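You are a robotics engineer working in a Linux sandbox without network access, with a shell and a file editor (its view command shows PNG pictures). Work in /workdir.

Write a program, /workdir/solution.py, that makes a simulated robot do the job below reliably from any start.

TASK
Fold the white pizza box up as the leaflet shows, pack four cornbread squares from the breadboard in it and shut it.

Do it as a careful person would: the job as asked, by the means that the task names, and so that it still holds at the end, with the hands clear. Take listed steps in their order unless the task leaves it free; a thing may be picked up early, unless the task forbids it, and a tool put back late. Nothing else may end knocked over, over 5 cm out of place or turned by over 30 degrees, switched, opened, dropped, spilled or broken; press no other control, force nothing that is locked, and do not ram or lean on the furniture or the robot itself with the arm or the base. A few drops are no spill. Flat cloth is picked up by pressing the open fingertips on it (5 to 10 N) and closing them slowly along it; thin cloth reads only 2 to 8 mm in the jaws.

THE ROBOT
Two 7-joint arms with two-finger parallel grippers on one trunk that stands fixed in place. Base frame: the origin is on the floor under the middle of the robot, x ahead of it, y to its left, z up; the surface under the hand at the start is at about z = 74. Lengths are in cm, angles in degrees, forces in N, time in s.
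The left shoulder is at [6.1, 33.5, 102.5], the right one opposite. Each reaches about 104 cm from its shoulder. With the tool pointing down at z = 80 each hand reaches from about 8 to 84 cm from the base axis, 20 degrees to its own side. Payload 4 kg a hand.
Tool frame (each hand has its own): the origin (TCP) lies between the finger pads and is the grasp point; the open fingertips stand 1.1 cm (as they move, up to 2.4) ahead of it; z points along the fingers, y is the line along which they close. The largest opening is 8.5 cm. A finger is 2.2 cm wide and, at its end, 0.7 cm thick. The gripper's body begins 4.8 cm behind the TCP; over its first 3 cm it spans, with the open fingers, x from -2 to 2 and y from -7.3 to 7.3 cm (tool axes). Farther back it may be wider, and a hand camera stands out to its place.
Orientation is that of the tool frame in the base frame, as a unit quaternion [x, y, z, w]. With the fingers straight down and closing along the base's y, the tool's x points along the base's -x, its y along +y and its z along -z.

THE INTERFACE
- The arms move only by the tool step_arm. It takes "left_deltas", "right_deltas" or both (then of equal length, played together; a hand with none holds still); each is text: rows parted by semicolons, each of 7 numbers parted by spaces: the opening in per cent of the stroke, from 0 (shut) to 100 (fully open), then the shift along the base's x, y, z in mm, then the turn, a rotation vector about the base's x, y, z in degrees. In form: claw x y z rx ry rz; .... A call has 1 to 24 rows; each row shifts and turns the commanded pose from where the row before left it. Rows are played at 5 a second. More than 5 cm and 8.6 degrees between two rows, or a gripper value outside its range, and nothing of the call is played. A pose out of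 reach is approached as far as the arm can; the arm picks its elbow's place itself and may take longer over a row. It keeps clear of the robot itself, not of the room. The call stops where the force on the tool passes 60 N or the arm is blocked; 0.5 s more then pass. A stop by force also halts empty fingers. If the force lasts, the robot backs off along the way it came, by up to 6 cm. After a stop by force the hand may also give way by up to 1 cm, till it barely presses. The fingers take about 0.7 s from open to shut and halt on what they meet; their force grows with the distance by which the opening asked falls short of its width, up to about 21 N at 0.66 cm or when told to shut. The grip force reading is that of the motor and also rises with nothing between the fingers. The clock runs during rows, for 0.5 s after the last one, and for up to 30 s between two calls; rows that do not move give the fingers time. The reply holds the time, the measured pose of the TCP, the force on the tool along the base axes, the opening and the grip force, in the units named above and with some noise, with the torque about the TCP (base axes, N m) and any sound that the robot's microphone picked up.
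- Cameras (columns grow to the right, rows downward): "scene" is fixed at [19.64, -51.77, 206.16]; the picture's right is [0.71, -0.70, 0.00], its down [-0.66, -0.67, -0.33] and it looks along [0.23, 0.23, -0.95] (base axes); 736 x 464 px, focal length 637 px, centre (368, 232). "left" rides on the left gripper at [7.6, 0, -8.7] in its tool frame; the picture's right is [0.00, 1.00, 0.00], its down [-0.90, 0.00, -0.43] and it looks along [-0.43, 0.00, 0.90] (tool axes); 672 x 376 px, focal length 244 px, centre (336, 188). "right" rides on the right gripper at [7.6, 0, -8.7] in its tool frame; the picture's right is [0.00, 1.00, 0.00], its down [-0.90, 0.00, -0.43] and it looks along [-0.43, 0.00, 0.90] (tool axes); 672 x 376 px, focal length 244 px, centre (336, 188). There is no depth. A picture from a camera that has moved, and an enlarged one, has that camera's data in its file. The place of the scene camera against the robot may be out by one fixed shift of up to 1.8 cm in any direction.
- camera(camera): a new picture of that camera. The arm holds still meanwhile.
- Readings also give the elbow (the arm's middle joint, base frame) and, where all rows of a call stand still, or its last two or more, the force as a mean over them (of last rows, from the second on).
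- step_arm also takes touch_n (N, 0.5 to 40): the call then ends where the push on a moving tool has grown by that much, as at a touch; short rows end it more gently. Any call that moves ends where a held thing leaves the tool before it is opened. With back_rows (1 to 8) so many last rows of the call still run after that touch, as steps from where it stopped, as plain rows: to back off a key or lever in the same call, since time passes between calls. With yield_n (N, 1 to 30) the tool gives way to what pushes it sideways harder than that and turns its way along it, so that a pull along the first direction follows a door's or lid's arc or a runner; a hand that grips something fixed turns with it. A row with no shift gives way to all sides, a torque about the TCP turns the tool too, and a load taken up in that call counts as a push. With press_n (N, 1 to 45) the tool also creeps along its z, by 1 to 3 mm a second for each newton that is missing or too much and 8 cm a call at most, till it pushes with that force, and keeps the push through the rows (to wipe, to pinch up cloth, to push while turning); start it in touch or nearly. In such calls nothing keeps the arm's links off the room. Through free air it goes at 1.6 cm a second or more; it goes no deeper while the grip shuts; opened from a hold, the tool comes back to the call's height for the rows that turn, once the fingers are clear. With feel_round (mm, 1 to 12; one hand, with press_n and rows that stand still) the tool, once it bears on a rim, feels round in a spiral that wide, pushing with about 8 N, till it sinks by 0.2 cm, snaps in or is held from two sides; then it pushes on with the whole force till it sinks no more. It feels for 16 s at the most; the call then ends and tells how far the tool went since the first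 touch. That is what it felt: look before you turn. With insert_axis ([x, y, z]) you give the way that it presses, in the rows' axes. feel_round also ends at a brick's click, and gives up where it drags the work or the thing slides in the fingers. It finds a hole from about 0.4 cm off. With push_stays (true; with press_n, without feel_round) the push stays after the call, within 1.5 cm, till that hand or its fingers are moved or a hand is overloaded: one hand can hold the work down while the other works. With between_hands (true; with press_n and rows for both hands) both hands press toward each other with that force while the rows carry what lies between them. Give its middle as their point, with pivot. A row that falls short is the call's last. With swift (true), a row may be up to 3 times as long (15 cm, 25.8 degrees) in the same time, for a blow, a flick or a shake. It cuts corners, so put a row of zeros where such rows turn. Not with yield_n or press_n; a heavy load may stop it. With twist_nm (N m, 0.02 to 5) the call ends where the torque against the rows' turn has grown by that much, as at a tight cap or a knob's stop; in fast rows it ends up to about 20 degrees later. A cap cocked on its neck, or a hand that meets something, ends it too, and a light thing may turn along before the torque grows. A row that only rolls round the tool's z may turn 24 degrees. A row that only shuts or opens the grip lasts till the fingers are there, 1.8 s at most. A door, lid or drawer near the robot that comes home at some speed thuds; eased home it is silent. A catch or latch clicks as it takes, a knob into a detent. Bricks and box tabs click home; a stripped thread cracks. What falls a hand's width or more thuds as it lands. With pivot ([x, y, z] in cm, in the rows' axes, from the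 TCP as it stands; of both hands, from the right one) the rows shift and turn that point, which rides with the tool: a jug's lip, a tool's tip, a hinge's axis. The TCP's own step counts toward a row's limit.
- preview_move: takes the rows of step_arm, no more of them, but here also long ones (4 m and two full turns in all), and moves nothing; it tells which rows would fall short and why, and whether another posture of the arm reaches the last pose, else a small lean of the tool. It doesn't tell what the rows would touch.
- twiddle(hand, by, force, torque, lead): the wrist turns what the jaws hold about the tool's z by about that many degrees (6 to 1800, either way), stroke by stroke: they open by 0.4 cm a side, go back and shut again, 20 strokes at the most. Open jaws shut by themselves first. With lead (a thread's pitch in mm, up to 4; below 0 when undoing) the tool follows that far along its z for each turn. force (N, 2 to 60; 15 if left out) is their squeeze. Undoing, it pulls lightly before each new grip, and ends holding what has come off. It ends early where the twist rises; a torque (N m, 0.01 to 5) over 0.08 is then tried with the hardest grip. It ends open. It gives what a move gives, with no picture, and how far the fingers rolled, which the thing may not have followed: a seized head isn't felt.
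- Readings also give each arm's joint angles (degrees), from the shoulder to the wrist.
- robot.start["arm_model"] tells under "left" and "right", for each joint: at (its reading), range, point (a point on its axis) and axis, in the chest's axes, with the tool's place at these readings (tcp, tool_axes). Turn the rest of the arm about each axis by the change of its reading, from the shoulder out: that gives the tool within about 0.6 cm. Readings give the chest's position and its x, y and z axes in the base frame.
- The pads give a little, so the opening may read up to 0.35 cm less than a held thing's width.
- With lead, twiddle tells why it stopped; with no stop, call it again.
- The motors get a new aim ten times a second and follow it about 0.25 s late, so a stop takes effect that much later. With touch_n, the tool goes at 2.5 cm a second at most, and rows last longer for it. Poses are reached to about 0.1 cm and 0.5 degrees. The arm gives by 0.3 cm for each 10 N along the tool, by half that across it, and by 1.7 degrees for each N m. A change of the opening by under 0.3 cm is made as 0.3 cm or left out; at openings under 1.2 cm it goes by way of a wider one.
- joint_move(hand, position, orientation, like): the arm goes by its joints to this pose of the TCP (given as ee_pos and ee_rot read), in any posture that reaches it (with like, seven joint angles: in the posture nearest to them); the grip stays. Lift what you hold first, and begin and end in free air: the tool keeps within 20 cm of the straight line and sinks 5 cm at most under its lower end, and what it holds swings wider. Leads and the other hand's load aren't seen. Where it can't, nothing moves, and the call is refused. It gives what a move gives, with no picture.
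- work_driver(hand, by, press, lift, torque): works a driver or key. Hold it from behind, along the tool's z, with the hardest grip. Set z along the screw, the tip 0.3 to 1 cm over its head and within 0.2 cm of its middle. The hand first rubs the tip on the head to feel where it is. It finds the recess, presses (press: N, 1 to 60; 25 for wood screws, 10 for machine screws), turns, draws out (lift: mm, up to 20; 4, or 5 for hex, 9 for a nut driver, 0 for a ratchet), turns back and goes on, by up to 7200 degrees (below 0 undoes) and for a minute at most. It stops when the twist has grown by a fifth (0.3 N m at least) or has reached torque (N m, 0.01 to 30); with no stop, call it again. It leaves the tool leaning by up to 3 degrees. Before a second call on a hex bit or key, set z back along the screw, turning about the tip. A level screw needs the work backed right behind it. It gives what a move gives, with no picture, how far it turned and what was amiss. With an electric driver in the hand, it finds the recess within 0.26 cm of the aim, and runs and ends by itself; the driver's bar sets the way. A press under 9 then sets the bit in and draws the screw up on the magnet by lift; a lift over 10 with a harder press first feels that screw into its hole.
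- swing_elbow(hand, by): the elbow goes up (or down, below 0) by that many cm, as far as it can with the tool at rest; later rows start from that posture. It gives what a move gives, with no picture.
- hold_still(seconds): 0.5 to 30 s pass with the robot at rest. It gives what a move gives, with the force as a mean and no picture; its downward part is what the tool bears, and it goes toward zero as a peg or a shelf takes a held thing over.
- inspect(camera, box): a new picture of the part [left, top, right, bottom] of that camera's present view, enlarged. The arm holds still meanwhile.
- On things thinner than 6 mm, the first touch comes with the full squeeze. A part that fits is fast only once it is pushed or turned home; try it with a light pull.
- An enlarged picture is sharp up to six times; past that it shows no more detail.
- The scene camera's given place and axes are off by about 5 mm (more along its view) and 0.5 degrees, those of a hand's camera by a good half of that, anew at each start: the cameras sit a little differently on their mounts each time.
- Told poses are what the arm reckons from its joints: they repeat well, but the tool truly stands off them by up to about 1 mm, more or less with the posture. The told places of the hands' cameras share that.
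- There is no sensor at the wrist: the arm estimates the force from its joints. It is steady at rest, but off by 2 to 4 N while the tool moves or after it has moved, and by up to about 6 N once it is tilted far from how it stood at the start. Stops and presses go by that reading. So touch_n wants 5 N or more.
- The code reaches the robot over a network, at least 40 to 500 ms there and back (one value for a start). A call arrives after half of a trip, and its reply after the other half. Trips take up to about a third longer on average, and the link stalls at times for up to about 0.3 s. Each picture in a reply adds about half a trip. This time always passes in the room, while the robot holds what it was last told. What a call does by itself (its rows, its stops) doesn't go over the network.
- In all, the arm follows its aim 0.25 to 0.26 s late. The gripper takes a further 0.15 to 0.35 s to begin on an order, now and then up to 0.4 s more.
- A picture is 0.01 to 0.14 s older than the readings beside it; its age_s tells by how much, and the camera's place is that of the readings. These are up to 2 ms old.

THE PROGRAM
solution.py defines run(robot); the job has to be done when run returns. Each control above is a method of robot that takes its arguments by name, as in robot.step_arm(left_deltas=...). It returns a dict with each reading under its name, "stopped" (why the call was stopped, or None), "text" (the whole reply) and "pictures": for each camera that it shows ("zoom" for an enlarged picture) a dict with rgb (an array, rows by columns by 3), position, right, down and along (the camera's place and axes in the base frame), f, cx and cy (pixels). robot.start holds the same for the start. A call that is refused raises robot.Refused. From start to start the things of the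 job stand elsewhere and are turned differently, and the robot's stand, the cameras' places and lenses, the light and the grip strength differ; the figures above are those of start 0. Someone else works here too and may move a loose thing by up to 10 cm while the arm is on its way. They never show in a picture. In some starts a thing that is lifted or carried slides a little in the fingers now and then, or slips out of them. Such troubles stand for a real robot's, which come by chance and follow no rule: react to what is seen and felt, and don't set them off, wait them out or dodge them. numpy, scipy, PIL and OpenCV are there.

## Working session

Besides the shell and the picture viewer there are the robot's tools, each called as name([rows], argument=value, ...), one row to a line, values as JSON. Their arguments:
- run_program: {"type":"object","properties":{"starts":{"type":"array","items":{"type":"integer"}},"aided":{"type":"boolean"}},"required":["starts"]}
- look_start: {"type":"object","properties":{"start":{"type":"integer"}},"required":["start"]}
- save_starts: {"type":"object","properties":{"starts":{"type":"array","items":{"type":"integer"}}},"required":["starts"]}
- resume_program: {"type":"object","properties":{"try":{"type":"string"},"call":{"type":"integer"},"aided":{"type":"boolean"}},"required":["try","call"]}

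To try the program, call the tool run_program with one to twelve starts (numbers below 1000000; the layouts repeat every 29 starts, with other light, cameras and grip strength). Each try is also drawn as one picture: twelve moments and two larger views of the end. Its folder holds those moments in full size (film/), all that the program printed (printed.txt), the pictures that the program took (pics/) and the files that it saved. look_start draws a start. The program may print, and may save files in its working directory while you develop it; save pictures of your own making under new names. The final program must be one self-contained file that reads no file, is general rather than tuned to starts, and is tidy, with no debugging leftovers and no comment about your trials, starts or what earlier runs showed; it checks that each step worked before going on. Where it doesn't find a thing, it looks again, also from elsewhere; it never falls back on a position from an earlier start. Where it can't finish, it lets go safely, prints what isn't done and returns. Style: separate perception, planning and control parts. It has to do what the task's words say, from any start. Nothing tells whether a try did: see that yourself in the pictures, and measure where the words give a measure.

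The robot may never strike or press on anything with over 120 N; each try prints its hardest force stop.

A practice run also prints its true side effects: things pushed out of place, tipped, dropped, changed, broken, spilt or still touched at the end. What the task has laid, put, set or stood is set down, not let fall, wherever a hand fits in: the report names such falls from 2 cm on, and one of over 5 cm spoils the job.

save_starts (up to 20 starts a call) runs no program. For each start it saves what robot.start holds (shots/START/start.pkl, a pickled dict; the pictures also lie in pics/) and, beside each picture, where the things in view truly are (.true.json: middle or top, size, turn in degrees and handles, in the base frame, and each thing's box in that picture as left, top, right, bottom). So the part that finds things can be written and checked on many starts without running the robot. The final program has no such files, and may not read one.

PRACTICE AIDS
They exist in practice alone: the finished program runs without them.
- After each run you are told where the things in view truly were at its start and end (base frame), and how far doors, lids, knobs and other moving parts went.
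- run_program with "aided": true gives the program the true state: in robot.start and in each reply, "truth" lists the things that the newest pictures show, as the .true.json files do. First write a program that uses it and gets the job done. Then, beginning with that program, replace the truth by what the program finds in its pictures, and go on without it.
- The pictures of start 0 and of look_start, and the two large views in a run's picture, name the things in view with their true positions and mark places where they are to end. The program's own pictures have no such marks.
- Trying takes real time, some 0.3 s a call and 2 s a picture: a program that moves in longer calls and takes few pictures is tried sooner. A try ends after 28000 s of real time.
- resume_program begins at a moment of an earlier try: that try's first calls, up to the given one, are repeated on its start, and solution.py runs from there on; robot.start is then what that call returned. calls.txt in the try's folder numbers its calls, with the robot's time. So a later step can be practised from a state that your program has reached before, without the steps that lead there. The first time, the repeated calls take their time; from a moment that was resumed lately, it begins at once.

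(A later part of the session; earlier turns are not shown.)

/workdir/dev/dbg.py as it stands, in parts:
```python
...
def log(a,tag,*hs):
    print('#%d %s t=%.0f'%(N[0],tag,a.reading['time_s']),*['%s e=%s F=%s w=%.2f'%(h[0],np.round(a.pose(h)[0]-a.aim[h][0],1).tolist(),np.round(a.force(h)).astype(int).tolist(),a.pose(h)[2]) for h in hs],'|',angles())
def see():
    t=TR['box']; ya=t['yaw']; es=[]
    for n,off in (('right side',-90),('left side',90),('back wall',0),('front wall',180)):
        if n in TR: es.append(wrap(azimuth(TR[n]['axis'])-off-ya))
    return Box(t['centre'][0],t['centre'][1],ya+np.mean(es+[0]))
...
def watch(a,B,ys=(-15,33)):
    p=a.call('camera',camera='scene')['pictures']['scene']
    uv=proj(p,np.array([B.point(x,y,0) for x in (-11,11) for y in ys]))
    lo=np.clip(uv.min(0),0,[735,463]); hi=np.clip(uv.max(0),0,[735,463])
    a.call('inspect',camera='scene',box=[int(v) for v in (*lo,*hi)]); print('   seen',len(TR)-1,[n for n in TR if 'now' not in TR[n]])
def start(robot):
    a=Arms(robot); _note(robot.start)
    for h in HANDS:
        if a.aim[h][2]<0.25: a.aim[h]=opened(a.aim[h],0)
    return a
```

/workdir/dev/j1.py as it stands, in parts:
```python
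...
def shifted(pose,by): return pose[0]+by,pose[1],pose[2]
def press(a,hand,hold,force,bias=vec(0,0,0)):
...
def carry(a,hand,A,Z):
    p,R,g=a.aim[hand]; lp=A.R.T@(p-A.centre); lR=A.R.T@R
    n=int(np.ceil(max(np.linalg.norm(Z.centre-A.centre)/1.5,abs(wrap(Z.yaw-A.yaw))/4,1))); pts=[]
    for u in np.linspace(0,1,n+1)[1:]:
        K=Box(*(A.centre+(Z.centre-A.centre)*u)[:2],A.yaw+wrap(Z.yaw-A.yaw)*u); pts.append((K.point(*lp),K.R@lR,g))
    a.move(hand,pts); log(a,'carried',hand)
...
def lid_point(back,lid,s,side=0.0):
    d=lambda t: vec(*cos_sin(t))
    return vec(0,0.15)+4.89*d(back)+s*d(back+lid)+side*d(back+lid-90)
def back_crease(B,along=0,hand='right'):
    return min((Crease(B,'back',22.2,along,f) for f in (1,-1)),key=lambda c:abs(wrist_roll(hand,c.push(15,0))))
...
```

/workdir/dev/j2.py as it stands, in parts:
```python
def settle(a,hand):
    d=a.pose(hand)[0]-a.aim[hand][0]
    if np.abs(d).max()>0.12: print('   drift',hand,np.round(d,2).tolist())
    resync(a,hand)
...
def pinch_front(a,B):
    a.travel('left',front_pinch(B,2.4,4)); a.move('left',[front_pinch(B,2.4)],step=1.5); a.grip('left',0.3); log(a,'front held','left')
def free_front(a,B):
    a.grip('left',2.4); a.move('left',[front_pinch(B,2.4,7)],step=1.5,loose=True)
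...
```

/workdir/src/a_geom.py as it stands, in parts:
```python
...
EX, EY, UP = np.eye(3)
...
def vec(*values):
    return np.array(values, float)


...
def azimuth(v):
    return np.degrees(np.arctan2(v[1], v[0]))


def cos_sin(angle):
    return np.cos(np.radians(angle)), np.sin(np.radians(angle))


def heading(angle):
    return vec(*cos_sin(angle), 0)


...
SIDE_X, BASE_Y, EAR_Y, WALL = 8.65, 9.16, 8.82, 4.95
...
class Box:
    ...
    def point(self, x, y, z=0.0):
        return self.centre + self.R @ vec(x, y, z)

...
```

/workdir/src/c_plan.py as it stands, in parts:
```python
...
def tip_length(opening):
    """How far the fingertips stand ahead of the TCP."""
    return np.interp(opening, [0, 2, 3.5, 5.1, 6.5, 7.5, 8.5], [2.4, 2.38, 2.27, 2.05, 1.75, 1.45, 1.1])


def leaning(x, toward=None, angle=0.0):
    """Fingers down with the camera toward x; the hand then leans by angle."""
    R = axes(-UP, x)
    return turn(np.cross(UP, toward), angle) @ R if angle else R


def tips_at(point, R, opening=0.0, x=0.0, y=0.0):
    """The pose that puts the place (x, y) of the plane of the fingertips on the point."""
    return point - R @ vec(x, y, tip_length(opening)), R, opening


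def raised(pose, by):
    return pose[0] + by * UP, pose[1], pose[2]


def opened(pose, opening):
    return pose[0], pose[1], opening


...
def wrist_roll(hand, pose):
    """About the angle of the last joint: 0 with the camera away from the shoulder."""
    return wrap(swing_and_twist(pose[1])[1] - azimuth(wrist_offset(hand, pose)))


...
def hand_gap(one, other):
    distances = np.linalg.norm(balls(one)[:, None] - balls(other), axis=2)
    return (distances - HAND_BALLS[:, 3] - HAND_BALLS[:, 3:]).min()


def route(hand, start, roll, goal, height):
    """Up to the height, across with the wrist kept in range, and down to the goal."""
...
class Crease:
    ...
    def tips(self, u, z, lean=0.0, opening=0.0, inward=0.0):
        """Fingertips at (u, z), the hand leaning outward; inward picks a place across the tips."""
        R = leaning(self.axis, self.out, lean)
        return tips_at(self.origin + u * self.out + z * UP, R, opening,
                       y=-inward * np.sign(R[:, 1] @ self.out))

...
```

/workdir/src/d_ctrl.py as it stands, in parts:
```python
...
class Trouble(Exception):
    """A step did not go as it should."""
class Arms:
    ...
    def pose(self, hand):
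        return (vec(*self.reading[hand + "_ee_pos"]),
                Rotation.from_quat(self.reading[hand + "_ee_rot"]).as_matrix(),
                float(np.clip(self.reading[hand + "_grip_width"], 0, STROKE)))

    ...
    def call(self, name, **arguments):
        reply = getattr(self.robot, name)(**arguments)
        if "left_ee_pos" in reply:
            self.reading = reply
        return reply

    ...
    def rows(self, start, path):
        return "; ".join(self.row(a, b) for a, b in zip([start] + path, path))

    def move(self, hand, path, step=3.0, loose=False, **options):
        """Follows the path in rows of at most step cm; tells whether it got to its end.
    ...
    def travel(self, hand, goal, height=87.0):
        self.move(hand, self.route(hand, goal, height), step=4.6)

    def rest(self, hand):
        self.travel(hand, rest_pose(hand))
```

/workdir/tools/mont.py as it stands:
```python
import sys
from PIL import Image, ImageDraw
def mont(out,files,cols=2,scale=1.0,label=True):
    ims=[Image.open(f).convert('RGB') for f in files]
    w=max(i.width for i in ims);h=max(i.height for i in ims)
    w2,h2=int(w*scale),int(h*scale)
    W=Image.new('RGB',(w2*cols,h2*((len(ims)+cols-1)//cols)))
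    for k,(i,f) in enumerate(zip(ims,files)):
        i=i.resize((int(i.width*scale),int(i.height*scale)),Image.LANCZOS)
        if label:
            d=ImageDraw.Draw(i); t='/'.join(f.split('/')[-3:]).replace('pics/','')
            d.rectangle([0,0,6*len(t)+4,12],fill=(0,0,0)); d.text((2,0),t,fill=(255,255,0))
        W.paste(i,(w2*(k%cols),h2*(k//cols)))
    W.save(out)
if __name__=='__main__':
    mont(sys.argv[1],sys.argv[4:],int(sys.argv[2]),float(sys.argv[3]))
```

```bash
cd /workdir
cat > dev/j3.py <<'E'
def both(a,left,right,**o):
    r=a.call('step_arm',left_deltas=a.rows(a.aim['left'],left),right_deltas=a.rows(a.aim['right'],right),**o)
    a.aim['left'],a.aim['right']=left[-1],right[-1]
    if r['stopped']: raise Trouble(r['stopped'])
def pack(a,B,h='left'):
    todo=sorted(TR['sq'],key=lambda t:t['centre'][1])
    for q,(x,y) in zip(todo,((-3.4,3.5),(3.4,3.5),(-3.4,-3.3),(3.4,-3.3))):
        R=min((leaning(heading(q['yaw']+s)) for s in (90,-90)),key=lambda R:abs(wrist_roll(h,(vec(*q['centre']),R,0))))
        P=tips_at(vec(*q['centre'][:2],76.3),R,5.7)
        a.travel(h,raised(P,4),84); settle(a,h); a.move(h,[P],step=1.5); a.move(h,[opened(P,4.4)]*4); g=a.reading[h+'_gripper_force']
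        R=min((leaning(s*B.R@EY) for s in (1,-1)),key=lambda R:abs(wrist_roll(h,(B.centre,R,0))))
        Q=opened(tips_at(B.point(x,y,1.6),R,5.7),4.4)
        a.move(h,[raised(a.aim[h],5.8)],step=1.5); a.move(h,a.route(h,raised(Q,5.8),80),step=2.5); a.move(h,[Q],step=1); log(a,'down g=%.1f/%.1f'%(g,a.reading[h+'_gripper_force']),h)
        a.move(h,[opened(Q,5.1)]*3); a.move(h,[raised(a.aim[h],6)],step=1.5,loose=True)
    print([(np.round(B.R.T@(t['centre']-B.centre),1).tolist(),t['yaw']) for t in TR['sq']])
W=7.5
def lid_pose(c,T):
    if T>=146:
        O=vec(0.25,3.8); ss=np.linspace(4,9,101); s=ss[np.argmin([abs(np.linalg.norm(lid_point(90,T-90,s,0.15)-O)-W) for s in ss])]
        I=lid_point(90,T-90,s,0.15); lean=azimuth(vec(O[0]-I[0],I[1]-O[1]))
    else:
        b=min(T,90); s=np.interp(T,[40,70,100,146],[16,14.5,11,6.15]); I=lid_point(b,T-b,s,0.15); lean=np.interp(T,[40,90,146],[60,50,42])
    return c.tips(*I,lean,W,inward=W/2+np.interp(T,[100,140],[0.6,0]))
def flap_pose(B,u,z,lean=10):
    out=-B.R@EY; return tips_at(B.point(0,BASE_Y+u,z),leaning(out,out,lean),x=-1.1)
def flap_point(T,f,r):
    return lid_point(90,T-90,17.33)+r*vec(*cos_sin(T+f))+0.15*vec(*cos_sin(T+f-90))
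def edge_at(pose,x=0,y=0): return pose[0]+pose[1]@vec(x,y,tip_length(pose[2]))
def shut(a,B):
    h='right'; c=back_crease(B); pinch_front(a,B); P=lid_pose(c,30)
    a.travel(h,shifted(P,c.out*4),95); a.move(h,[P],step=1.5); settle(a,h); log(a,'behind',h)
    print('gap',hand_gap(lid_pose(c,148),a.aim['left']),hand_gap(lid_pose(c,165),flap_pose(B,-17,6.2)),wrist_roll('left',flap_pose(B,-17,6.2)))
    for lo,hi in ((30,90),(90,125),(125,149)):
        a.move(h,[lid_pose(c,t) for t in np.linspace(lo,hi,int((hi-lo)/2.5)+2)[1:]]); log(a,'lid %d'%hi,h)
    free_front(a,B); log(a,'freed',h)
    S=flap_pose(B,*flap_point(149,30,3.0)); a.travel('left',shifted(S,UP*2-c.out*2),92); a.move('left',[S],step=1); settle(a,'left'); a.call('camera',camera='left'); log(a,'over flap',h)
    us=np.linspace(0,1,17)[1:]; Ts=149+13*us; fs=40+65*us; give=0.6*np.clip((fs-51)/54,0,1)
    L=[shifted(flap_pose(B,*flap_point(T,f,3.0)),g*c.out) for T,f,g in zip(Ts,fs,give)]; Rr=[shifted(lid_pose(c,T),-g*c.out) for T,g in zip(Ts,give)]
    for k in (0,8): both(a,L[k:k+8],Rr[k:k+8]); log(a,'tuck','left','right')
    want=0.15-flap_point(162,107,3.0)[0]
    for _ in range(3):
        pr=a.pose(h); D=(edge_at(pr,y=pr[2]/2*np.sign(pr[1][:,1]@c.out))-edge_at(a.pose('left'),x=-1.1))@c.out; print('   span %.2f want %.2f'%(D,want))
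        if D<want+0.15: break
        d=min(D-want,0.7); both(a,[shifted(a.aim['left'],0.9*d*c.out)],[shifted(a.aim[h],-0.5*d*c.out)]); log(a,'more','left','right')
    off=a.aim[h][0]-lid_pose(c,162)[0]; l0=a.aim['left']; z0=flap_point(162,105,3.0)[1]; us=np.linspace(0,1,7)[1:]
    both(a,[raised(l0,(6.0-z0)*min(1,1.5*u)) for u in us],[shifted(lid_pose(c,162+9*u),off) for u in us]); log(a,'in','left','right')
    l0=a.aim['left']; both(a,[shifted(l0,-c.out*2.5*u+UP*0.5*u) for u in us],[shifted(lid_pose(c,171),off*(1-u)) for u in us]); log(a,'let go','right')
    S=flap_pose(B,-15.3,9.5); a.move('left',[raised(a.aim['left'],3.5),S],step=1.5)
    both(a,[raised(S,-4.2*u) for u in us],[lid_pose(c,171+7*u) for u in us]); log(a,'down','left','right')
    a.move('left',[raised(S,-4.9)],step=0.25); a.call('hold_still',seconds=5); log(a,'home','left','right')
    a.move(h,[shifted(a.aim[h],UP*1.5+c.out*1.0),shifted(a.aim[h],UP*7+c.out*2)],step=1,loose=True); a.move('left',[S],step=0.7); log(a,'off')
    a.rest('left'); a.rest('right'); watch(a,B,(-11,11)); log(a,'end'); a.call('hold_still',seconds=30); log(a,'later')
E
cat > dev/e23.py <<'E'
def run(robot):
    a=start(robot); MUTE.extend(['ear','side','front','inner','top']); B=see()
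    pack(a,B); a.rest('left'); watch(a,B); B=see(); shut(a,B)
E
./mk src/a_geom.py src/c_plan.py src/d_ctrl.py dev/dbg.py dev/j1.py dev/j2.py dev/j3.py dev/e23.py; sed -n '243,247p' runs/040_start1/calls.txt
```

```text
243 585.0 s step_arm
244 587.9 s step_arm
245 588.0 s camera
246 590.5 s step_arm
247 590.6 s camera
```

resume_program(try="040_start1", call=245, aided=true)

```text
start 1: the program crashed; ended at 616 s after 14 calls; force stops 0; side effects: none; picture: runs/041_start1/film.png
truly, at the start (base frame, cm): white pizza box middle [60.8, -18.3, 74.1], turned 166.0 degrees; cornbread square middle [68.2, 7.6, 76.5], turned 90.0 degrees; white pizza box inside top [60.7, -18.4, 74.3], turned 166.0 degrees; cornbread square middle [59.3, 15.9, 76.5], turned 91.0 degrees; cornbread square middle [59.0, 7.9, 76.5], turned 87.0 degrees; cornbread square middle [68.5, 15.6, 76.5], turned 85.0 degrees; white pizza box right side middle [50.0, -15.6, 74.1], turned to 0.0 degrees (shut 90.0, open 0.0); white pizza box right back ear middle [47.2, -26.8, 74.1], turned to 0.0 degrees (shut 90.0, open 0.0); white pizza box back wall middle [57.9, -29.5, 74.1], turned to -0.0 degrees (shut 90.0, open 0.0); white pizza box right front ear middle [52.9, -4.2, 74.1], turned to -0.0 degrees (shut 90.0, open 0.0); white pizza box front wall middle [63.6, -7.0, 74.1], turned to -0.0 degrees (shut 90.0, open 0.0); white pizza box right lid wing middle [45.3, -38.2, 74.1], turned to 0.0 degrees (shut 90.0, open 0.0); napkin middle [60.7, 32.2, 75.8], its own corners [[64.8, 34.4, 74.1], [70.3, 28.4, 74.1], [62.2, 23.3, 74.1], [49.6, 41.0, 74.1]], 29% lying open; white pizza box wall top middle [64.3, -4.3, 74.1], turned to -0.0 degrees (shut 90.0,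 open 0.0); white pizza box left side middle [71.5, -21.0, 74.1], turned to 0.0 degrees (shut 90.0, open 0.0); white pizza box lid middle [55.2, -40.3, 74.1], turned to 0.0 degrees (shut 90.0, open 0.0)
truly, at the end (base frame, cm): white pizza box middle [47.9, -19.9, 74.1], turned 180.0 degrees; cornbread square middle [51.4, -23.5, 75.8], turned 0.0 degrees; white pizza box inside top [47.9, -20.1, 74.3], turned 180.0 degrees; cornbread square middle [58.5, 6.9, 76.5], turned 84.0 degrees; cornbread square middle [68.5, 15.6, 76.5], turned 85.0 degrees; cornbread square middle [59.3, 15.9, 76.5], turned 91.0 degrees; white pizza box lid flap middle [47.8, -45.8, 90.7], turned to 50.8 degrees (shut 90.0, open 0.0); breadboard middle [63.7, 11.8, 74.5], turned 88.0 degrees; white pizza box left front ear middle [53.8, -11.1, 76.7], turned to 89.6 degrees (shut 90.0, open 0.0); white pizza box wall top middle [48.0, -11.1, 79.1], turned to 76.6 degrees (shut 90.0, open 0.0); white pizza box front wall middle [48.0, -10.7, 76.6], turned to 89.6 degrees (shut 90.0, open 0.0); white pizza box inner wall middle [48.0, -11.5, 76.8], turned to 102.3 degrees (shut 90.0, open 0.0); white pizza box right lid wing middle [39.8, -38.3, 84.6], turned to 94.9 degrees (shut 90.0, open 0.0); white pizza box right front ear middle [42.2, -11.1, 76.7], turned to 89.6 degrees (shut 90.0, open 0.0); white pizza box lid middle [47.9, -39.4, 83.0], turned to 2.5 degrees (shut 90.0, open 0.0); white pizza box left side middle [56.6, -20.0, 76.6], turned to 88.8 degrees (shut 90.0, open 0.0)
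truly, parts that move: white pizza box right side turns from 90 (shut) to 0 (open) degrees: 0 at the start, 0 to 88.8 on the way, 88.8 at the end; white pizza box right back ear turns from 90 (shut) to 0 (open) degrees: 0 at the start, 0 to 90 on the way, 84.5 at the end; white pizza box back wall turns from 90 (shut) to 0 (open) degrees: -0 at the start, -0 to 39 on the way, 38.9 at the end; white pizza box right front ear turns from 90 (shut) to 0 (open) degrees: -0 at the start, -0 to 89.6 on the way, 89.6 at the end; white pizza box front wall turns from 90 (shut) to 0 (open) degrees: -0 at the start, -0 to 90.2 on the way, 89.6 at the end; white pizza box right lid wing turns from 90 (shut) to 0 (open) degrees: 0 at the start, 0 to 160.7 on the way, 94.9 at the end; white pizza box wall top turns from 90 (shut) to 0 (open) degrees: -0 at the start, -0 to 80.4 on the way, 76.6 at the end; white pizza box left side turns from 90 (shut) to 0 (open) degrees: 0 at the start, 0 to 88.8 on the way, 88.8 at the end
#7 down g=2.1/2.3 t=604 l e=[0.1, 0.1, -0.0] F=[-1, 0, -2] w=4.52 | (47.9 -19.9 74.1 180.0 t0) bw=38.9 lf=50.8
   drift left [0.16, 0.13, 0.02]
   #14 stopped in row 5 (left hand): the held thing left the tool; the commanded pose is now the measured one
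Traceback (most recent call last):
  File "solution.py", line 675, in run
    pack(a,B); a.rest('left'); watch(a,B); B=see(); shut(a,B)
    ~~~~^^^^^
  File "solution.py", line 633, in pack
    a.move(h,[raised(a.aim[h],5.8)],step=1.5); a.move(h,a.route(h,raised(Q,5.8),80),step=2.5); a.move(h,[Q],step=1); log(a,'down g=%.1f/%.1f'%(g,a.reading[h+'_gripper_force']),h)
                                               ~~~~~~^^^^^^^^^^^^^^^^^^^^^^^^^^^^^^^^^^^^^^^^
  File "solution.py", line 356, in move
    raise Trouble("the %s hand was stopped (%s)" % (hand, reply["stopped"] or "out of reach"))
<run_path>.Trouble: the left hand was stopped (stopped in row 5 (left hand): the held thing left the tool; the commanded pose is now the measured one)
```

```bash
cd /workdir; ls runs/041_start1/film; tail -9 runs/041_start1/calls.txt | tr '\n' ';'; python3 tools/mont.py work/a.png 2 0.8 $(ls runs/041_start1/film/* | tail -4)
```

```text
00_365s.png
01_385s.png
02_407s.png
03_431s.png
04_457s.png
05_484s.png
06_484s.png
07_511s.png
08_538s.png
09_569s.png
10_588s.png
11_616s.png
251 602.0 s step_arm;252 603.8 s step_arm;253 605.4 s step_arm;254 606.9 s step_arm;255 610.4 s step_arm;256 611.6 s step_arm;257 613.4 s step_arm;258 614.9 s step_arm;259 616.4 s step_arm;
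```

View /workdir/work/a.png

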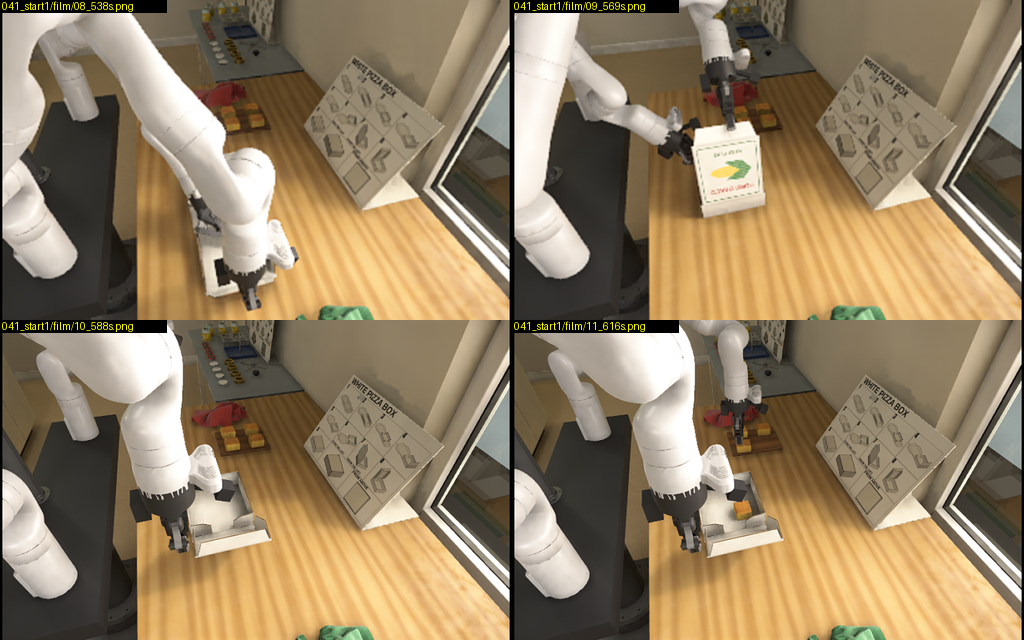

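```bash
cd /workdir; python3 - <<'E'
s=open('dev/j3.py').read()
s=s.replace("todo=sorted(TR['sq'],key=lambda t:t['centre'][1])","todo=sorted([t for t in TR['sq'] if t['centre'][1]>-5],key=lambda t:t['centre'][1])")
s=s.replace("for q,(x,y) in zip(todo,((-3.4,3.5),(3.4,3.5),(-3.4,-3.3),(3.4,-3.3))):","for q,(x,y),cmd in zip(todo,((3.4,3.5),(-3.4,-3.3),(3.4,-3.3)),(4.3,4.25,4.2)):")
s=s.replace("opened(P,4.4)]*4); g=a.reading[h+'_gripper_force']","opened(P,cmd)]*4); g=a.reading[h+'_gripper_force']; print(cmd,g,a.pose(h)[2])").replace("R,5.7),4.4)","R,5.7),cmd)")
s=s.replace("raised(P,4),84); settle(a,h)","raised(P,4),84); a.move(h,[raised(P,3)]); settle(a,h)")
open('dev/j3.py','w').write(s)
E
sed -i "s/    pack(a,B); a.rest/    a.call('camera',camera='scene'); print(TR['sq']); pack(a,B); a.rest/" dev/e23.py
./mk src/a_geom.py src/c_plan.py src/d_ctrl.py dev/dbg.py dev/j1.py dev/j2.py dev/j3.py dev/e23.py; sed -i "s/a=start(robot); MUTE.extend(\['ear','side','front','inner','top'\]); B=see()/a=start(robot); MUTE.extend(['ear','side','front','inner','top']); B=see(); sq=TR['sq']/" dev/e23.py
```

```text
(no output)
```

resume_program(try="041_start1", call=254, aided=true)

```text
start 1: the program crashed; ended at 669 s after 31 calls; force stops 0; side effects: pizza lid is still touched; picture: runs/042_start1/film.png
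truly, at the start (base frame, cm): white pizza box middle [60.8, -18.3, 74.1], turned 166.0 degrees; cornbread square middle [68.2, 7.6, 76.5], turned 90.0 degrees; white pizza box inside top [60.7, -18.4, 74.3], turned 166.0 degrees; cornbread square middle [59.3, 15.9, 76.5], turned 91.0 degrees; cornbread square middle [59.0, 7.9, 76.5], turned 87.0 degrees; cornbread square middle [68.5, 15.6, 76.5], turned 85.0 degrees; white pizza box right side middle [50.0, -15.6, 74.1], turned to 0.0 degrees (shut 90.0, open 0.0); white pizza box right back ear middle [47.2, -26.8, 74.1], turned to 0.0 degrees (shut 90.0, open 0.0); white pizza box back wall middle [57.9, -29.5, 74.1], turned to -0.0 degrees (shut 90.0, open 0.0); white pizza box right front ear middle [52.9, -4.2, 74.1], turned to -0.0 degrees (shut 90.0, open 0.0); white pizza box front wall middle [63.6, -7.0, 74.1], turned to -0.0 degrees (shut 90.0, open 0.0); white pizza box right lid wing middle [45.3, -38.2, 74.1], turned to 0.0 degrees (shut 90.0, open 0.0); napkin middle [60.7, 32.2, 75.8], its own corners [[64.8, 34.4, 74.1], [70.3, 28.4, 74.1], [62.2, 23.3, 74.1], [49.6, 41.0, 74.1]], 29% lying open; white pizza box wall top middle [64.3, -4.3, 74.1], turned to -0.0 degrees (shut 90.0, open 0.0); white pizza box left side middle [71.5, -21.0, 74.1], turned to 0.0 degrees (shut 90.0, open 0.0); white pizza box lid middle [55.2, -40.3, 74.1], turned to 0.0 degrees (shut 90.0, open 0.0)
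truly, at the end (base frame, cm): white pizza box middle [48.0, -19.6, 74.1], turned -180.0 degrees; cornbread square middle [51.5, -23.1, 75.8], turned 0.0 degrees; white pizza box inside top [48.0, -19.8, 74.3], turned -180.0 degrees; cornbread square middle [44.6, -23.0, 75.8], turned 1.0 degrees; white pizza box lid flap middle [48.0, -11.7, 80.1], turned to 91.2 degrees (shut 90.0, open 0.0); white pizza box wall top middle [48.0, -10.7, 79.1], turned to 74.4 degrees (shut 90.0, open 0.0); white pizza box back wall middle [48.0, -28.9, 76.6], turned to 86.5 degrees (shut 90.0, open 0.0); white pizza box lid middle [48.0, -20.5, 80.6], turned to 83.2 degrees (shut 90.0, open 0.0); white pizza box inner wall middle [48.0, -11.1, 76.8], turned to 104.5 degrees (shut 90.0, open 0.0); white pizza box front wall middle [48.0, -10.4, 76.6], turned to 89.6 degrees (shut 90.0, open 0.0); white pizza box right back ear middle [42.1, -28.5, 76.7], turned to 89.3 degrees (shut 90.0, open 0.0); white pizza box left back ear middle [54.0, -28.4, 76.7], turned to 89.3 degrees (shut 90.0, open 0.0); white pizza box left front ear middle [53.8, -10.7, 76.7], turned to 89.6 degrees (shut 90.0, open 0.0); white pizza box right lid wing middle [40.0, -19.9, 78.8], turned to 94.8 degrees (shut 90.0, open 0.0); white pizza box left lid wing middle [56.1, -19.8, 78.8], turned to 93.3 degrees (shut 90.0, open 0.0); white pizza box right side middle [39.3, -19.6, 76.6], turned to 88.7 degrees (shut 90.0, open 0.0)
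truly, parts that move: white pizza box right side turns from 90 (shut) to 0 (open) degrees: 0 at the start, 0 to 88.8 on the way, 88.7 at the end; white pizza box right back ear turns from 90 (shut) to 0 (open) degrees: 0 at the start, 0 to 90.1 on the way, 89.3 at the end; white pizza box back wall turns from 90 (shut) to 0 (open) degrees: -0 at the start, -0 to 90.5 on the way, 86.5 at the end; white pizza box right front ear turns from 90 (shut) to 0 (open) degrees: -0 at the start, -0 to 89.6 on the way, 89.6 at the end; white pizza box front wall turns from 90 (shut) to 0 (open) degrees: -0 at the start, -0 to 89.8 on the way, 89.6 at the end; white pizza box right lid wing turns from 90 (shut) to 0 (open) degrees: 0 at the start, 0 to 102.8 on the way, 94.8 at the end; white pizza box wall top turns from 90 (shut) to 0 (open) degrees: -0 at the start, -0 to 76.6 on the way, 74.4 at the end; white pizza box left side turns from 90 (shut) to 0 (open) degrees: 0 at the start, 0 to 88.8 on the way, 88.8 at the end
f=50.8 rlw=94.9
#18 behind t=639 r e=[0.0, 0.0, 0.0] F=[-1, 2, -2] w=7.56 | (48.0 -19.9 74.2 180.0 t0) llw=93.3 l=2.4 lf=50.8 rlw=94.9
gap 11.803137866443468 9.153687536996056 132.77758661991732
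#20 lid 90 t=646 r e=[0.0, -0.1, -0.0] F=[-1, 1, -3] w=7.56 | (48.0 -19.9 74.1 -180.0 t0) llw=93.3 l=8.1 lf=50.8 rlw=94.9
#21 lid 125 t=649 r e=[0.0, 0.0, -0.0] F=[-1, 0, 0] w=7.56 | (48.0 -19.8 74.1 -180.0 t0) bw=90.5 l=34.0 rlw=94.8
#22 lid 149 t=652 r e=[0.0, -0.1, 0.1] F=[1, -2, 0] w=7.60 | (48.0 -19.8 74.1 -180.0 t0) bw=90.5 l=55.2 rlw=100.0
#24 freed t=654 r e=[0.0, 0.0, 0.1] F=[1, 0, -1] w=7.60 | (48.0 -19.6 74.1 -180.0 t0) bw=90.5 llw=93.3 l=55.6 lf=50.8 rlw=94.9
#27 over flap t=660 r e=[0.1, -0.0, 0.1] F=[0, 0, -1] w=7.56 | (48.0 -19.5 74.1 -180.0 t0) bw=90.5 llw=93.3 l=55.5 lf=50.8 rlw=94.9
#28 tuck t=663 l e=[0.0, 0.0, 0.1] F=[-1, 1, 0] w=0.00 r e=[0.1, -0.1, 0.0] F=[0, 0, -3] w=7.56 | (48.0 -19.8 74.1 -180.0 t0) bw=88.3 llw=93.3 l=67.5 lf=72.1 rlw=94.9
#29 tuck t=665 l e=[0.0, 0.1, 0.0] F=[0, 3, 0] w=0.00 r e=[0.1, -0.2, 0.0] F=[-1, -2, -3] w=7.60 | (48.0 -19.7 74.1 180.0 t0) bw=88.1 l=74.6 lf=115.7
   span 16.26 want 16.83
#30 in t=667 l e=[0.1, 0.4, -0.2] F=[0, 4, 0] w=0.00 r e=[0.1, -0.3, 0.2] F=[-2, -6, 0] w=7.72 | (48.1 -19.6 74.1 180.0 t0) bw=86.4 l=81.9 lf=111.5
   #31 stopped in row 6 (right hand): the held thing left the tool; the commanded pose is now the measured one
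Traceback (most recent call last):
  File "solution.py", line 675, in run
    a.call('camera',camera='scene'); print(TR['sq']); pack(a,B); a.rest('left'); watch(a,B); B=see(); shut(a,B)
                                                                                                      ~~~~^^^^^
  File "solution.py", line 667, in shut
    l0=a.aim['left']; both(a,[shifted(l0,-c.out*2.5*u+UP*0.5*u) for u in us],[shifted(lid_pose(c,171),off*(1-u)) for u in us]); log(a,'let go','right')
                      ~~~~^^^^^^^^^^^^^^^^^^^^^^^^^^^^^^^^^^^^^^^^^^^^^^^^^^^^^^^^^^^^^^^^^^^^^^^^^^^^^^^^^^^^^^^^^^^^^^^^^^^^
  File "solution.py", line 624, in both
    if r['stopped']: raise Trouble(r['stopped'])
                     ^^^^^^^^^^^^^^^^^^^^^^^^^^^
<run_path>.Trouble: stopped in row 6 (right hand): the held thing left the tool; the commanded pose is now the measured one
```

```bash
cd /workdir; head -12 runs/042_start1/printed.txt | cut -c1-250; tail -1 runs/042_start1/calls.txt
cat > dev/e24.py <<'E'
def run(robot):
    a=start(robot); MUTE.extend(['ear','side','front','inner','top']); B=see(); c=back_crease(B); h='right'
    a.move(h,[shifted(a.aim[h],UP*1.5+c.out*1.0),shifted(a.aim[h],UP*7+c.out*3)],step=1,loose=True); log(a,'right off'); a.call('hold_still',seconds=5); log(a,'alone')
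    S=flap_pose(B,-15.3,9.5); a.move('left',[raised(a.aim['left'],3.5),S],step=1.5); settle(a,'left')
    for z in (5.8,5.2,4.8,4.5): a.move('left',[raised(S,z-9.5)],step=0.4); log(a,'down %.1f'%z,'left')
    a.call('hold_still',seconds=5); log(a,'home','left')
    a.move('left',[S],step=0.5); log(a,'off')
    a.rest('left'); a.rest('right'); watch(a,B,(-11,11)); log(a,'end')
    for _ in range(2): a.call('hold_still',seconds=30); log(a,'later')
E
./mk src/a_geom.py src/c_plan.py src/d_ctrl.py dev/dbg.py dev/j1.py dev/j2.py dev/j3.py dev/e24.py
```

```text
[{'name': 'cornbread square', 'centre': [51.4, -23.5, 75.8], 'size': [4.6, 5.2, 3.0], 'yaw': 0.0, 'tilt': 0, 'foot_top_z': [74.3, 77.3]}, {'name': 'cornbread square', 'centre': [68.5, 15.6, 76.5], 'size': [4.6, 5.2, 3.0], 'yaw': 85.0, 'tilt': 0, 'foo
4.3 4.2 4.48
#8 down g=4.2/3.9 t=623 l e=[0.0, 0.1, -0.0] F=[0, 0, 1] w=4.48 | (47.9 -19.9 74.1 180.0 t0) bw=38.9 l=2.5 lf=50.8 rlw=94.9
[([-3.5, 3.6, 1.8], 0.0), ([3.4, 3.4, 1.8], 0.0)]
   seen 12 ['box', 'inside', 'napkin', 'breadboard', 'sq']
#16 front held t=635 l e=[0.1, 0.0, 0.0] F=[-3, 0, -1] w=0.96 | (47.9 -19.9 74.2 180.0 t0) lf=50.8 rlw=94.9
#18 behind t=639 r e=[0.0, 0.0, 0.0] F=[-1, 2, -2] w=7.56 | (48.0 -19.9 74.2 180.0 t0) llw=93.3 l=2.4 lf=50.8 rlw=94.9
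gap 11.803137866443468 9.153687536996056 132.77758661991732
#20 lid 90 t=646 r e=[0.0, -0.1, -0.0] F=[-1, 1, -3] w=7.56 | (48.0 -19.9 74.1 -180.0 t0) llw=93.3 l=8.1 lf=50.8 rlw=94.9
#21 lid 125 t=649 r e=[0.0, 0.0, -0.0] F=[-1, 0, 0] w=7.56 | (48.0 -19.8 74.1 -180.0 t0) bw=90.5 l=34.0 rlw=94.8
#22 lid 149 t=652 r e=[0.0, -0.1, 0.1] F=[1, -2, 0] w=7.60 | (48.0 -19.8 74.1 -180.0 t0) bw=90.5 l=55.2 rlw=100.0
#24 freed t=654 r e=[0.0, 0.0, 0.1] F=[1, 0, -1] w=7.60 | (48.0 -19.6 74.1 -180.0 t0) bw=90.5 llw=93.3 l=55.6 lf=50.8 rlw=94.9
285 668.8 s step_arm
```

resume_program(try="042_start1", call=285, aided=true)

```text
start 1: the program ran to its end; ended at 759 s after 15 calls; force stops 0; side effects: none; picture: runs/043_start1/film.png
truly, at the start (base frame, cm): white pizza box middle [60.8, -18.3, 74.1], turned 166.0 degrees; cornbread square middle [68.2, 7.6, 76.5], turned 90.0 degrees; white pizza box inside top [60.7, -18.4, 74.3], turned 166.0 degrees; cornbread square middle [59.3, 15.9, 76.5], turned 91.0 degrees; cornbread square middle [59.0, 7.9, 76.5], turned 87.0 degrees; cornbread square middle [68.5, 15.6, 76.5], turned 85.0 degrees; white pizza box right side middle [50.0, -15.6, 74.1], turned to 0.0 degrees (shut 90.0, open 0.0); white pizza box right back ear middle [47.2, -26.8, 74.1], turned to 0.0 degrees (shut 90.0, open 0.0); white pizza box back wall middle [57.9, -29.5, 74.1], turned to -0.0 degrees (shut 90.0, open 0.0); white pizza box right front ear middle [52.9, -4.2, 74.1], turned to -0.0 degrees (shut 90.0, open 0.0); white pizza box front wall middle [63.6, -7.0, 74.1], turned to -0.0 degrees (shut 90.0, open 0.0); white pizza box right lid wing middle [45.3, -38.2, 74.1], turned to 0.0 degrees (shut 90.0, open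 0.0); napkin middle [60.7, 32.2, 75.8], its own corners [[64.8, 34.4, 74.1], [70.3, 28.4, 74.1], [62.2, 23.3, 74.1], [49.6, 41.0, 74.1]], 29% lying open; white pizza box wall top middle [64.3, -4.3, 74.1], turned to -0.0 degrees (shut 90.0, open 0.0); white pizza box left side middle [71.5, -21.0, 74.1], turned to 0.0 degrees (shut 90.0, open 0.0); white pizza box lid middle [55.2, -40.3, 74.1], turned to 0.0 degrees (shut 90.0, open 0.0)
truly, at the end (base frame, cm): white pizza box middle [48.0, -19.5, 74.1], turned -180.0 degrees; cornbread square middle [51.5, -23.0, 75.8], turned 0.0 degrees; white pizza box inside top [48.0, -19.6, 74.3], turned -180.0 degrees; cornbread square middle [59.0, 7.9, 76.5], turned 87.0 degrees; cornbread square middle [59.3, 15.9, 76.5], turned 91.0 degrees; white pizza box right back ear middle [42.1, -28.3, 76.6], turned to 89.6 degrees (shut 90.0, open 0.0); white pizza box back wall middle [48.0, -28.7, 76.6], turned to 87.6 degrees (shut 90.0, open 0.0); napkin middle [60.7, 32.2, 75.8], its own corners [[64.8, 34.4, 74.1], [70.3, 28.4, 74.1], [62.2, 23.3, 74.1], [49.6, 41.0, 74.1]], 29% lying open; white pizza box left back ear middle [54.0, -28.3, 76.6], turned to 89.7 degrees (shut 90.0, open 0.0); breadboard middle [63.7, 11.8, 74.5], turned 88.0 degrees; white pizza box lid middle [48.0, -20.2, 78.7], turned to 94.6 degrees (shut 90.0, open 0.0); white pizza box right lid wing middle [40.0, -19.9, 76.8], turned to 94.2 degrees (shut 90.0, open 0.0); white pizza box right side middle [39.3, -19.5, 76.6], turned to 89.6 degrees (shut 90.0, open 0.0); green t-shirt middle [62.2, -70.9, 77.0], its own corners (two of the hem, then the upper outer ends) [[63.3, -74.1, 74.9], [64.0, -71.5, 74.1], [70.8, -65.1, 74.1], [52.2,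 -73.6, 74.2]], the middle of its top edge [60.5, -66.5, 74.2], 21% lying open; white pizza box wall top middle [48.0, -10.6, 79.1], turned to 74.4 degrees (shut 90.0, open 0.0); white pizza box inner wall middle [48.0, -11.0, 76.8], turned to 104.5 degrees (shut 90.0, open 0.0)
truly, parts that move: white pizza box right side turns from 90 (shut) to 0 (open) degrees: 0 at the start, 0 to 89.6 on the way, 89.6 at the end; white pizza box right back ear turns from 90 (shut) to 0 (open) degrees: 0 at the start, 0 to 90.1 on the way, 89.6 at the end; white pizza box back wall turns from 90 (shut) to 0 (open) degrees: -0 at the start, -0 to 90.5 on the way, 87.6 at the end; white pizza box right front ear turns from 90 (shut) to 0 (open) degrees: -0 at the start, -0 to 89.6 on the way, 89.6 at the end; white pizza box front wall turns from 90 (shut) to 0 (open) degrees: -0 at the start, -0 to -0 on the way, -0 at the end; white pizza box right lid wing turns from 90 (shut) to 0 (open) degrees: 0 at the start, 0 to 102.8 on the way, 94.2 at the end; white pizza box wall top turns from 90 (shut) to 0 (open) degrees: -0 at the start, -0 to 74.4 on the way, 74.4 at the end; white pizza box left side turns from 90 (shut) to 0 (open) degrees: 0 at the start, 0 to 89.6 on the way, 89.6 at the end
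#1 right off t=671 | (48.0 -19.6 74.1 -180.0 t0) bw=86.5 llw=93.3 l=83.2 lf=91.2 rlw=94.8
#2 alone t=677 | (48.0 -19.6 74.1 -180.0 t0) bw=86.5 llw=93.3 l=83.2 lf=91.2 rlw=94.8
#4 down 5.8 t=681 l e=[0.1, 0.0, 0.1] F=[-1, -1, 1] w=0.00 | (48.0 -19.7 74.1 180.0 t0) bw=87.3 llw=92.8 l=91.1 lf=88.3 rlw=94.2
#5 down 5.2 t=682 l e=[0.1, -0.0, 0.2] F=[-1, -2, 2] w=0.00 | (48.0 -19.7 74.1 180.0 t0) bw=87.5 llw=92.8 l=92.8 lf=86.9 rlw=94.2
#6 down 4.8 t=683 l e=[0.1, -0.1, 0.2] F=[-1, -1, 2] w=0.00 | (48.0 -19.7 74.1 180.0 t0) bw=87.6 llw=92.8 l=94.0 lf=85.8 rlw=94.2
#7 down 4.5 t=683 l e=[0.1, -0.1, 0.3] F=[-2, -1, 4] w=0.00 | (48.0 -19.6 74.1 180.0 t0) bw=87.6 llw=92.8 l=94.6 lf=85.2 rlw=94.2
#8 home t=689 l e=[0.1, -0.1, 0.3] F=[-2, -1, 4] w=0.00 | (48.0 -19.6 74.1 180.0 t0) bw=87.6 llw=92.8 l=94.6 lf=85.2 rlw=94.2
#9 off t=692 | (48.0 -19.5 74.1 -180.0 t0) bw=87.6 llw=92.8 l=94.6 lf=85.2 rlw=94.2
   seen 13 ['box', 'inside', 'napkin', 'breadboard', 'green t-shirt', 'sq']
#13 end t=698 | (48.0 -19.5 74.1 -180.0 t0) bw=87.6 l=94.6 rlw=94.2
#14 later t=729 | (48.0 -19.5 74.1 -180.0 t0) bw=87.6 l=94.6 rlw=94.2
#15 later t=759 | (48.0 -19.5 74.1 -180.0 t0) bw=87.6 l=94.6 rlw=94.2
```

```bash
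cd /workdir
cut -c1-200 runs/030_start1/printed.txt | sed 's/(4[0-9.]* -[12][0-9.]* 74.[12] [-0-9.]* t0)//'; cut -c1-170 runs/029_start1/printed.txt | sed 's/(4[0-9.]* -[12][0-9.]* 74.[12] [-0-9.]* t0)//' | head -16
```

```text
#2 under t=327 l e=[0.0, -0.1, 0.0] F=[-1, 0, 1] w=8.50 |  fw=31.0 iw=57.7 wt=1.4
#3 up t=330 l e=[0.0, 0.1, 0.0] F=[-4, 3, -2] w=8.50 |  fw=81.1 iw=57.7 wt=1.4
#4 closed t=332 l e=[0.0, 0.0, 0.0] F=[-2, 0, 3] w=4.92 |  fw=82.9 iw=57.7 wt=1.4
#5 roll 60 (4.82) t=334 l e=[-0.0, 0.0, -0.0] F=[-3, 2, 0] w=4.92 r e=[0.5, -0.3, 1.2] F=[0, -4, 28] w=0.00 |  fw=82.6 iw=60.5 wt=1.6
#6 roll 80 (4.52) t=336 l e=[0.0, -0.0, 0.0] F=[-3, 1, 0] w=4.56 r e=[0.5, -0.3, 1.2] F=[0, -4, 28] w=0.00 |  fw=85.2 iw=76.8 wt=4.3
#7 roll 100 (4.03) t=339 l e=[0.1, 0.0, 0.1] F=[-3, 1, 3] w=4.08 r e=[0.5, -0.3, 1.2] F=[0, -4, 28] w=0.00 |  fw=87.5 iw=94.3 wt=7.1
#8 roll 120 (3.46) t=341 l e=[0.0, -0.0, 0.2] F=[-2, 0, 4] w=3.40 r e=[0.5, -0.3, 1.2] F=[0, -4, 28] w=0.00 |  fw=89.8 iw=112.0 wt=8.5
#9 roll 140 (2.60) t=343 l e=[0.0, -0.1, 0.6] F=[-4, 1, 10] w=2.96 r e=[0.5, -0.3, 1.2] F=[0, -4, 28] w=0.00 |  fw=89.8 iw=118.0 wt=11.9
#10 roll 160 (1.76) t=346 l e=[0.1, -0.1, 0.8] F=[-3, 2, 12] w=2.28 r e=[0.5, -0.3, 1.2] F=[0, -4, 28] w=0.00 |  fw=89.7 iw=120.1 wt=25.0
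#11 roll 180 (0.74) t=348 l e=[0.0, -0.1, 0.7] F=[-4, 1, 12] w=1.36 r e=[0.5, -0.3, 1.2] F=[0, -3, 28] w=0.00 |  fw=90.5 iw=123.9 wt=44.7
#12 squeezed t=350 l e=[0.0, 0.1, 0.5] F=[-3, 1, 9] w=0.96 |  fw=90.6 iw=121.6 wt=56.8
gap 2.9636318723781603 40.060945693004385 4.735682786338
#16 above t=357 l e=[0.2, -0.0, 0.4] F=[0, 1, 8] w=0.92 r e=[0.1, -0.0, -0.0] F=[-2, 1, -2] w=0.00 |  fw=90.5 iw=119.2 wt=60.3
#17 press 0.5 t=358 l e=[0.2, -0.0, 0.4] F=[0, 1, 7] w=0.92 r e=[0.0, -0.0, 0.2] F=[-3, 1, 3] w=0.00 |  fw=90.5 iw=119.1 wt=60.4
#18 press 1.0 t=359 l e=[0.2, -0.0, 0.4] F=[0, 1, 7] w=0.92 r e=[0.0, -0.0, 0.7] F=[-6, -1, 16] w=0.00 |  fw=90.5 iw=118.8 wt=60.7
#19 press 1.5 t=360 l e=[0.2, -0.0, 0.3] F=[0, 1, 5] w=0.92 r e=[0.0, -0.0, 1.1] F=[-8, -2, 26] w=0.00 |  fw=90.1 iw=111.7 wt=68.2
   #20 heard: click, click
#20 press 2.0 t=361 l e=[0.2, 0.0, 0.2] F=[2, 0, 4] w=0.96 r e=[-0.0, -0.0, 1.4] F=[-10, -3, 35] w=0.00 |  fw=89.6 iw=98.8 wt=81.6
#21 off t=364 l e=[0.1, 0.0, 0.2] F=[0, 1, 5] w=0.96 |  fw=89.6 iw=98.5 wt=81.9
#23 free t=367 |  fw=89.5 iw=98.7 wt=80.4
#8 held t=275 r e=[0.6, -0.4, 1.2] F=[1, -6, 28] w=0.00 |  lfe=83.4 ls=86.6 rfe=82.1 rs=84.5
#11 edge t=282 l e=[0.2, 1.5, 0.2] F=[-5, 20, 10] w=0.00 |  lfe=83.4 ls=86.6 rfe=82.1 rs=84.5
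   shift 0.02 bent 1.52
#12 lifting 27 t=284 l e=[0.2, 1.5, -0.1] F=[-1, 20, 3] w=0.00 |  iw=12.6 lfe=83.4 ls=86.6 rfe=82.1 rs=84.5 wt=11.6
#13 lifting 57 t=287 l e=[0.2, 0.5, 0.6] F=[-2, 10, 12] w=0.00 |  iw=59.5 lfe=83.4 ls=86.6 rfe=82.1 rs=84.5 wt=7.4
#14 lifting 87 t=290 l e=[0.1, 0.2, -0.0] F=[0, 3, 1] w=0.00 |  iw=87.5 lfe=83.4 ls=86.6 rfe=82.1 rs=84.5 wt=10.0
#15 held t=293 l e=[0.1, 0.2, -0.0] F=[0, 3, 1] w=0.00 |  iw=88.0 lfe=83.4 ls=86.6 rfe=82.1 rs=84.5 wt=10.0
#16 released t=296 |  fw=0.8 iw=48.4 lfe=83.4 ls=86.6 rfe=82.1 rs=84.5 wt=1.2
#19 pinched t=303 l e=[0.1, -0.1, -0.1] F=[-1, -5, 0] w=0.28 |  fw=1.8 iw=60.7 lfe=83.4 ls=86.6 rfe=82.1 rs=84.5 wt=3.2
#21 bent t=309 l e=[0.1, 0.0, 0.2] F=[0, 0, 4] w=0.32 r e=[0.5, -0.3, 1.2] F=[0, -5, 28] w=0.00 |  iw=102.0 lfe=83.4 ls=86.6 rfe=82.1 rs=84.5 wt
#23 raised t=317 l e=[-0.0, 0.2, -0.1] F=[0, 3, -4] w=0.28 |  fw=58.3 iw=58.5 lfe=84.8 ls=85.2 rfe=83.6 rs=83.2 wt=3.1
#26 free t=322 |  fw=30.9 iw=57.7 lfe=83.4 ls=85.2 rfe=82.1 rs=83.2 wt=1.4
#28 under t=327 l e=[0.1, 0.1, -0.1] F=[-2, 0, 1] w=8.50 |  fw=30.9 iw=57.7 lfe=83.4 ls=85.2 rfe=82.1 rs=83.2 wt=1.4
#29 up t=330 l e=[0.1, 0.2, 0.0] F=[-4, 3, -1] w=8.50 |  fw=80.9 iw=57.7 lfe=88.1 ls=83.9 rfe=87.8 rs=81.6 wt=1.4
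#30 closed t=332 l e=[0.1, 0.2, 0.0] F=[-3, 0, 2] w=4.92 |  fw=82.2 iw=57.7 lfe=88.3 ls=83.9 rfe=88.0 rs=81.6 wt=1.4
#31 roll 60 (4.82) t=334 l e=[0.1, 0.1, -0.1] F=[-4, 2, -1] w=4.92 r e=[0.5, -0.3, 1.2] F=[0, -4, 28] w=0.00 |  fw=82.4 iw=61.4 lfe=88.4 ls=83.9
```

```bash
cd /workdir; cat tools/mont.py; python3 tools/mont.py work/a.png 4 0.62 $(for n in $(seq 0 15); do echo shots/$n/pics/000_scene.png; done); python3 tools/mont.py work/b.png 4 0.62 $(for n in $(seq 16 28); do echo shots/$n/pics/000_scene.png; done)
```

```text
import sys
from PIL import Image, ImageDraw
def mont(out,files,cols=2,scale=1.0,label=True):
    ims=[Image.open(f).convert('RGB') for f in files]
    w=max(i.width for i in ims);h=max(i.height for i in ims)
    w2,h2=int(w*scale),int(h*scale)
    W=Image.new('RGB',(w2*cols,h2*((len(ims)+cols-1)//cols)))
    for k,(i,f) in enumerate(zip(ims,files)):
        i=i.resize((int(i.width*scale),int(i.height*scale)),Image.LANCZOS)
        if label:
            d=ImageDraw.Draw(i); t='/'.join(f.split('/')[-3:]).replace('pics/','')
            d.rectangle([0,0,6*len(t)+4,12],fill=(0,0,0)); d.text((2,0),t,fill=(255,255,0))
        W.paste(i,(w2*(k%cols),h2*(k//cols)))
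    W.save(out)
if __name__=='__main__':
    mont(sys.argv[1],sys.argv[4:],int(sys.argv[2]),float(sys.argv[3]))
```

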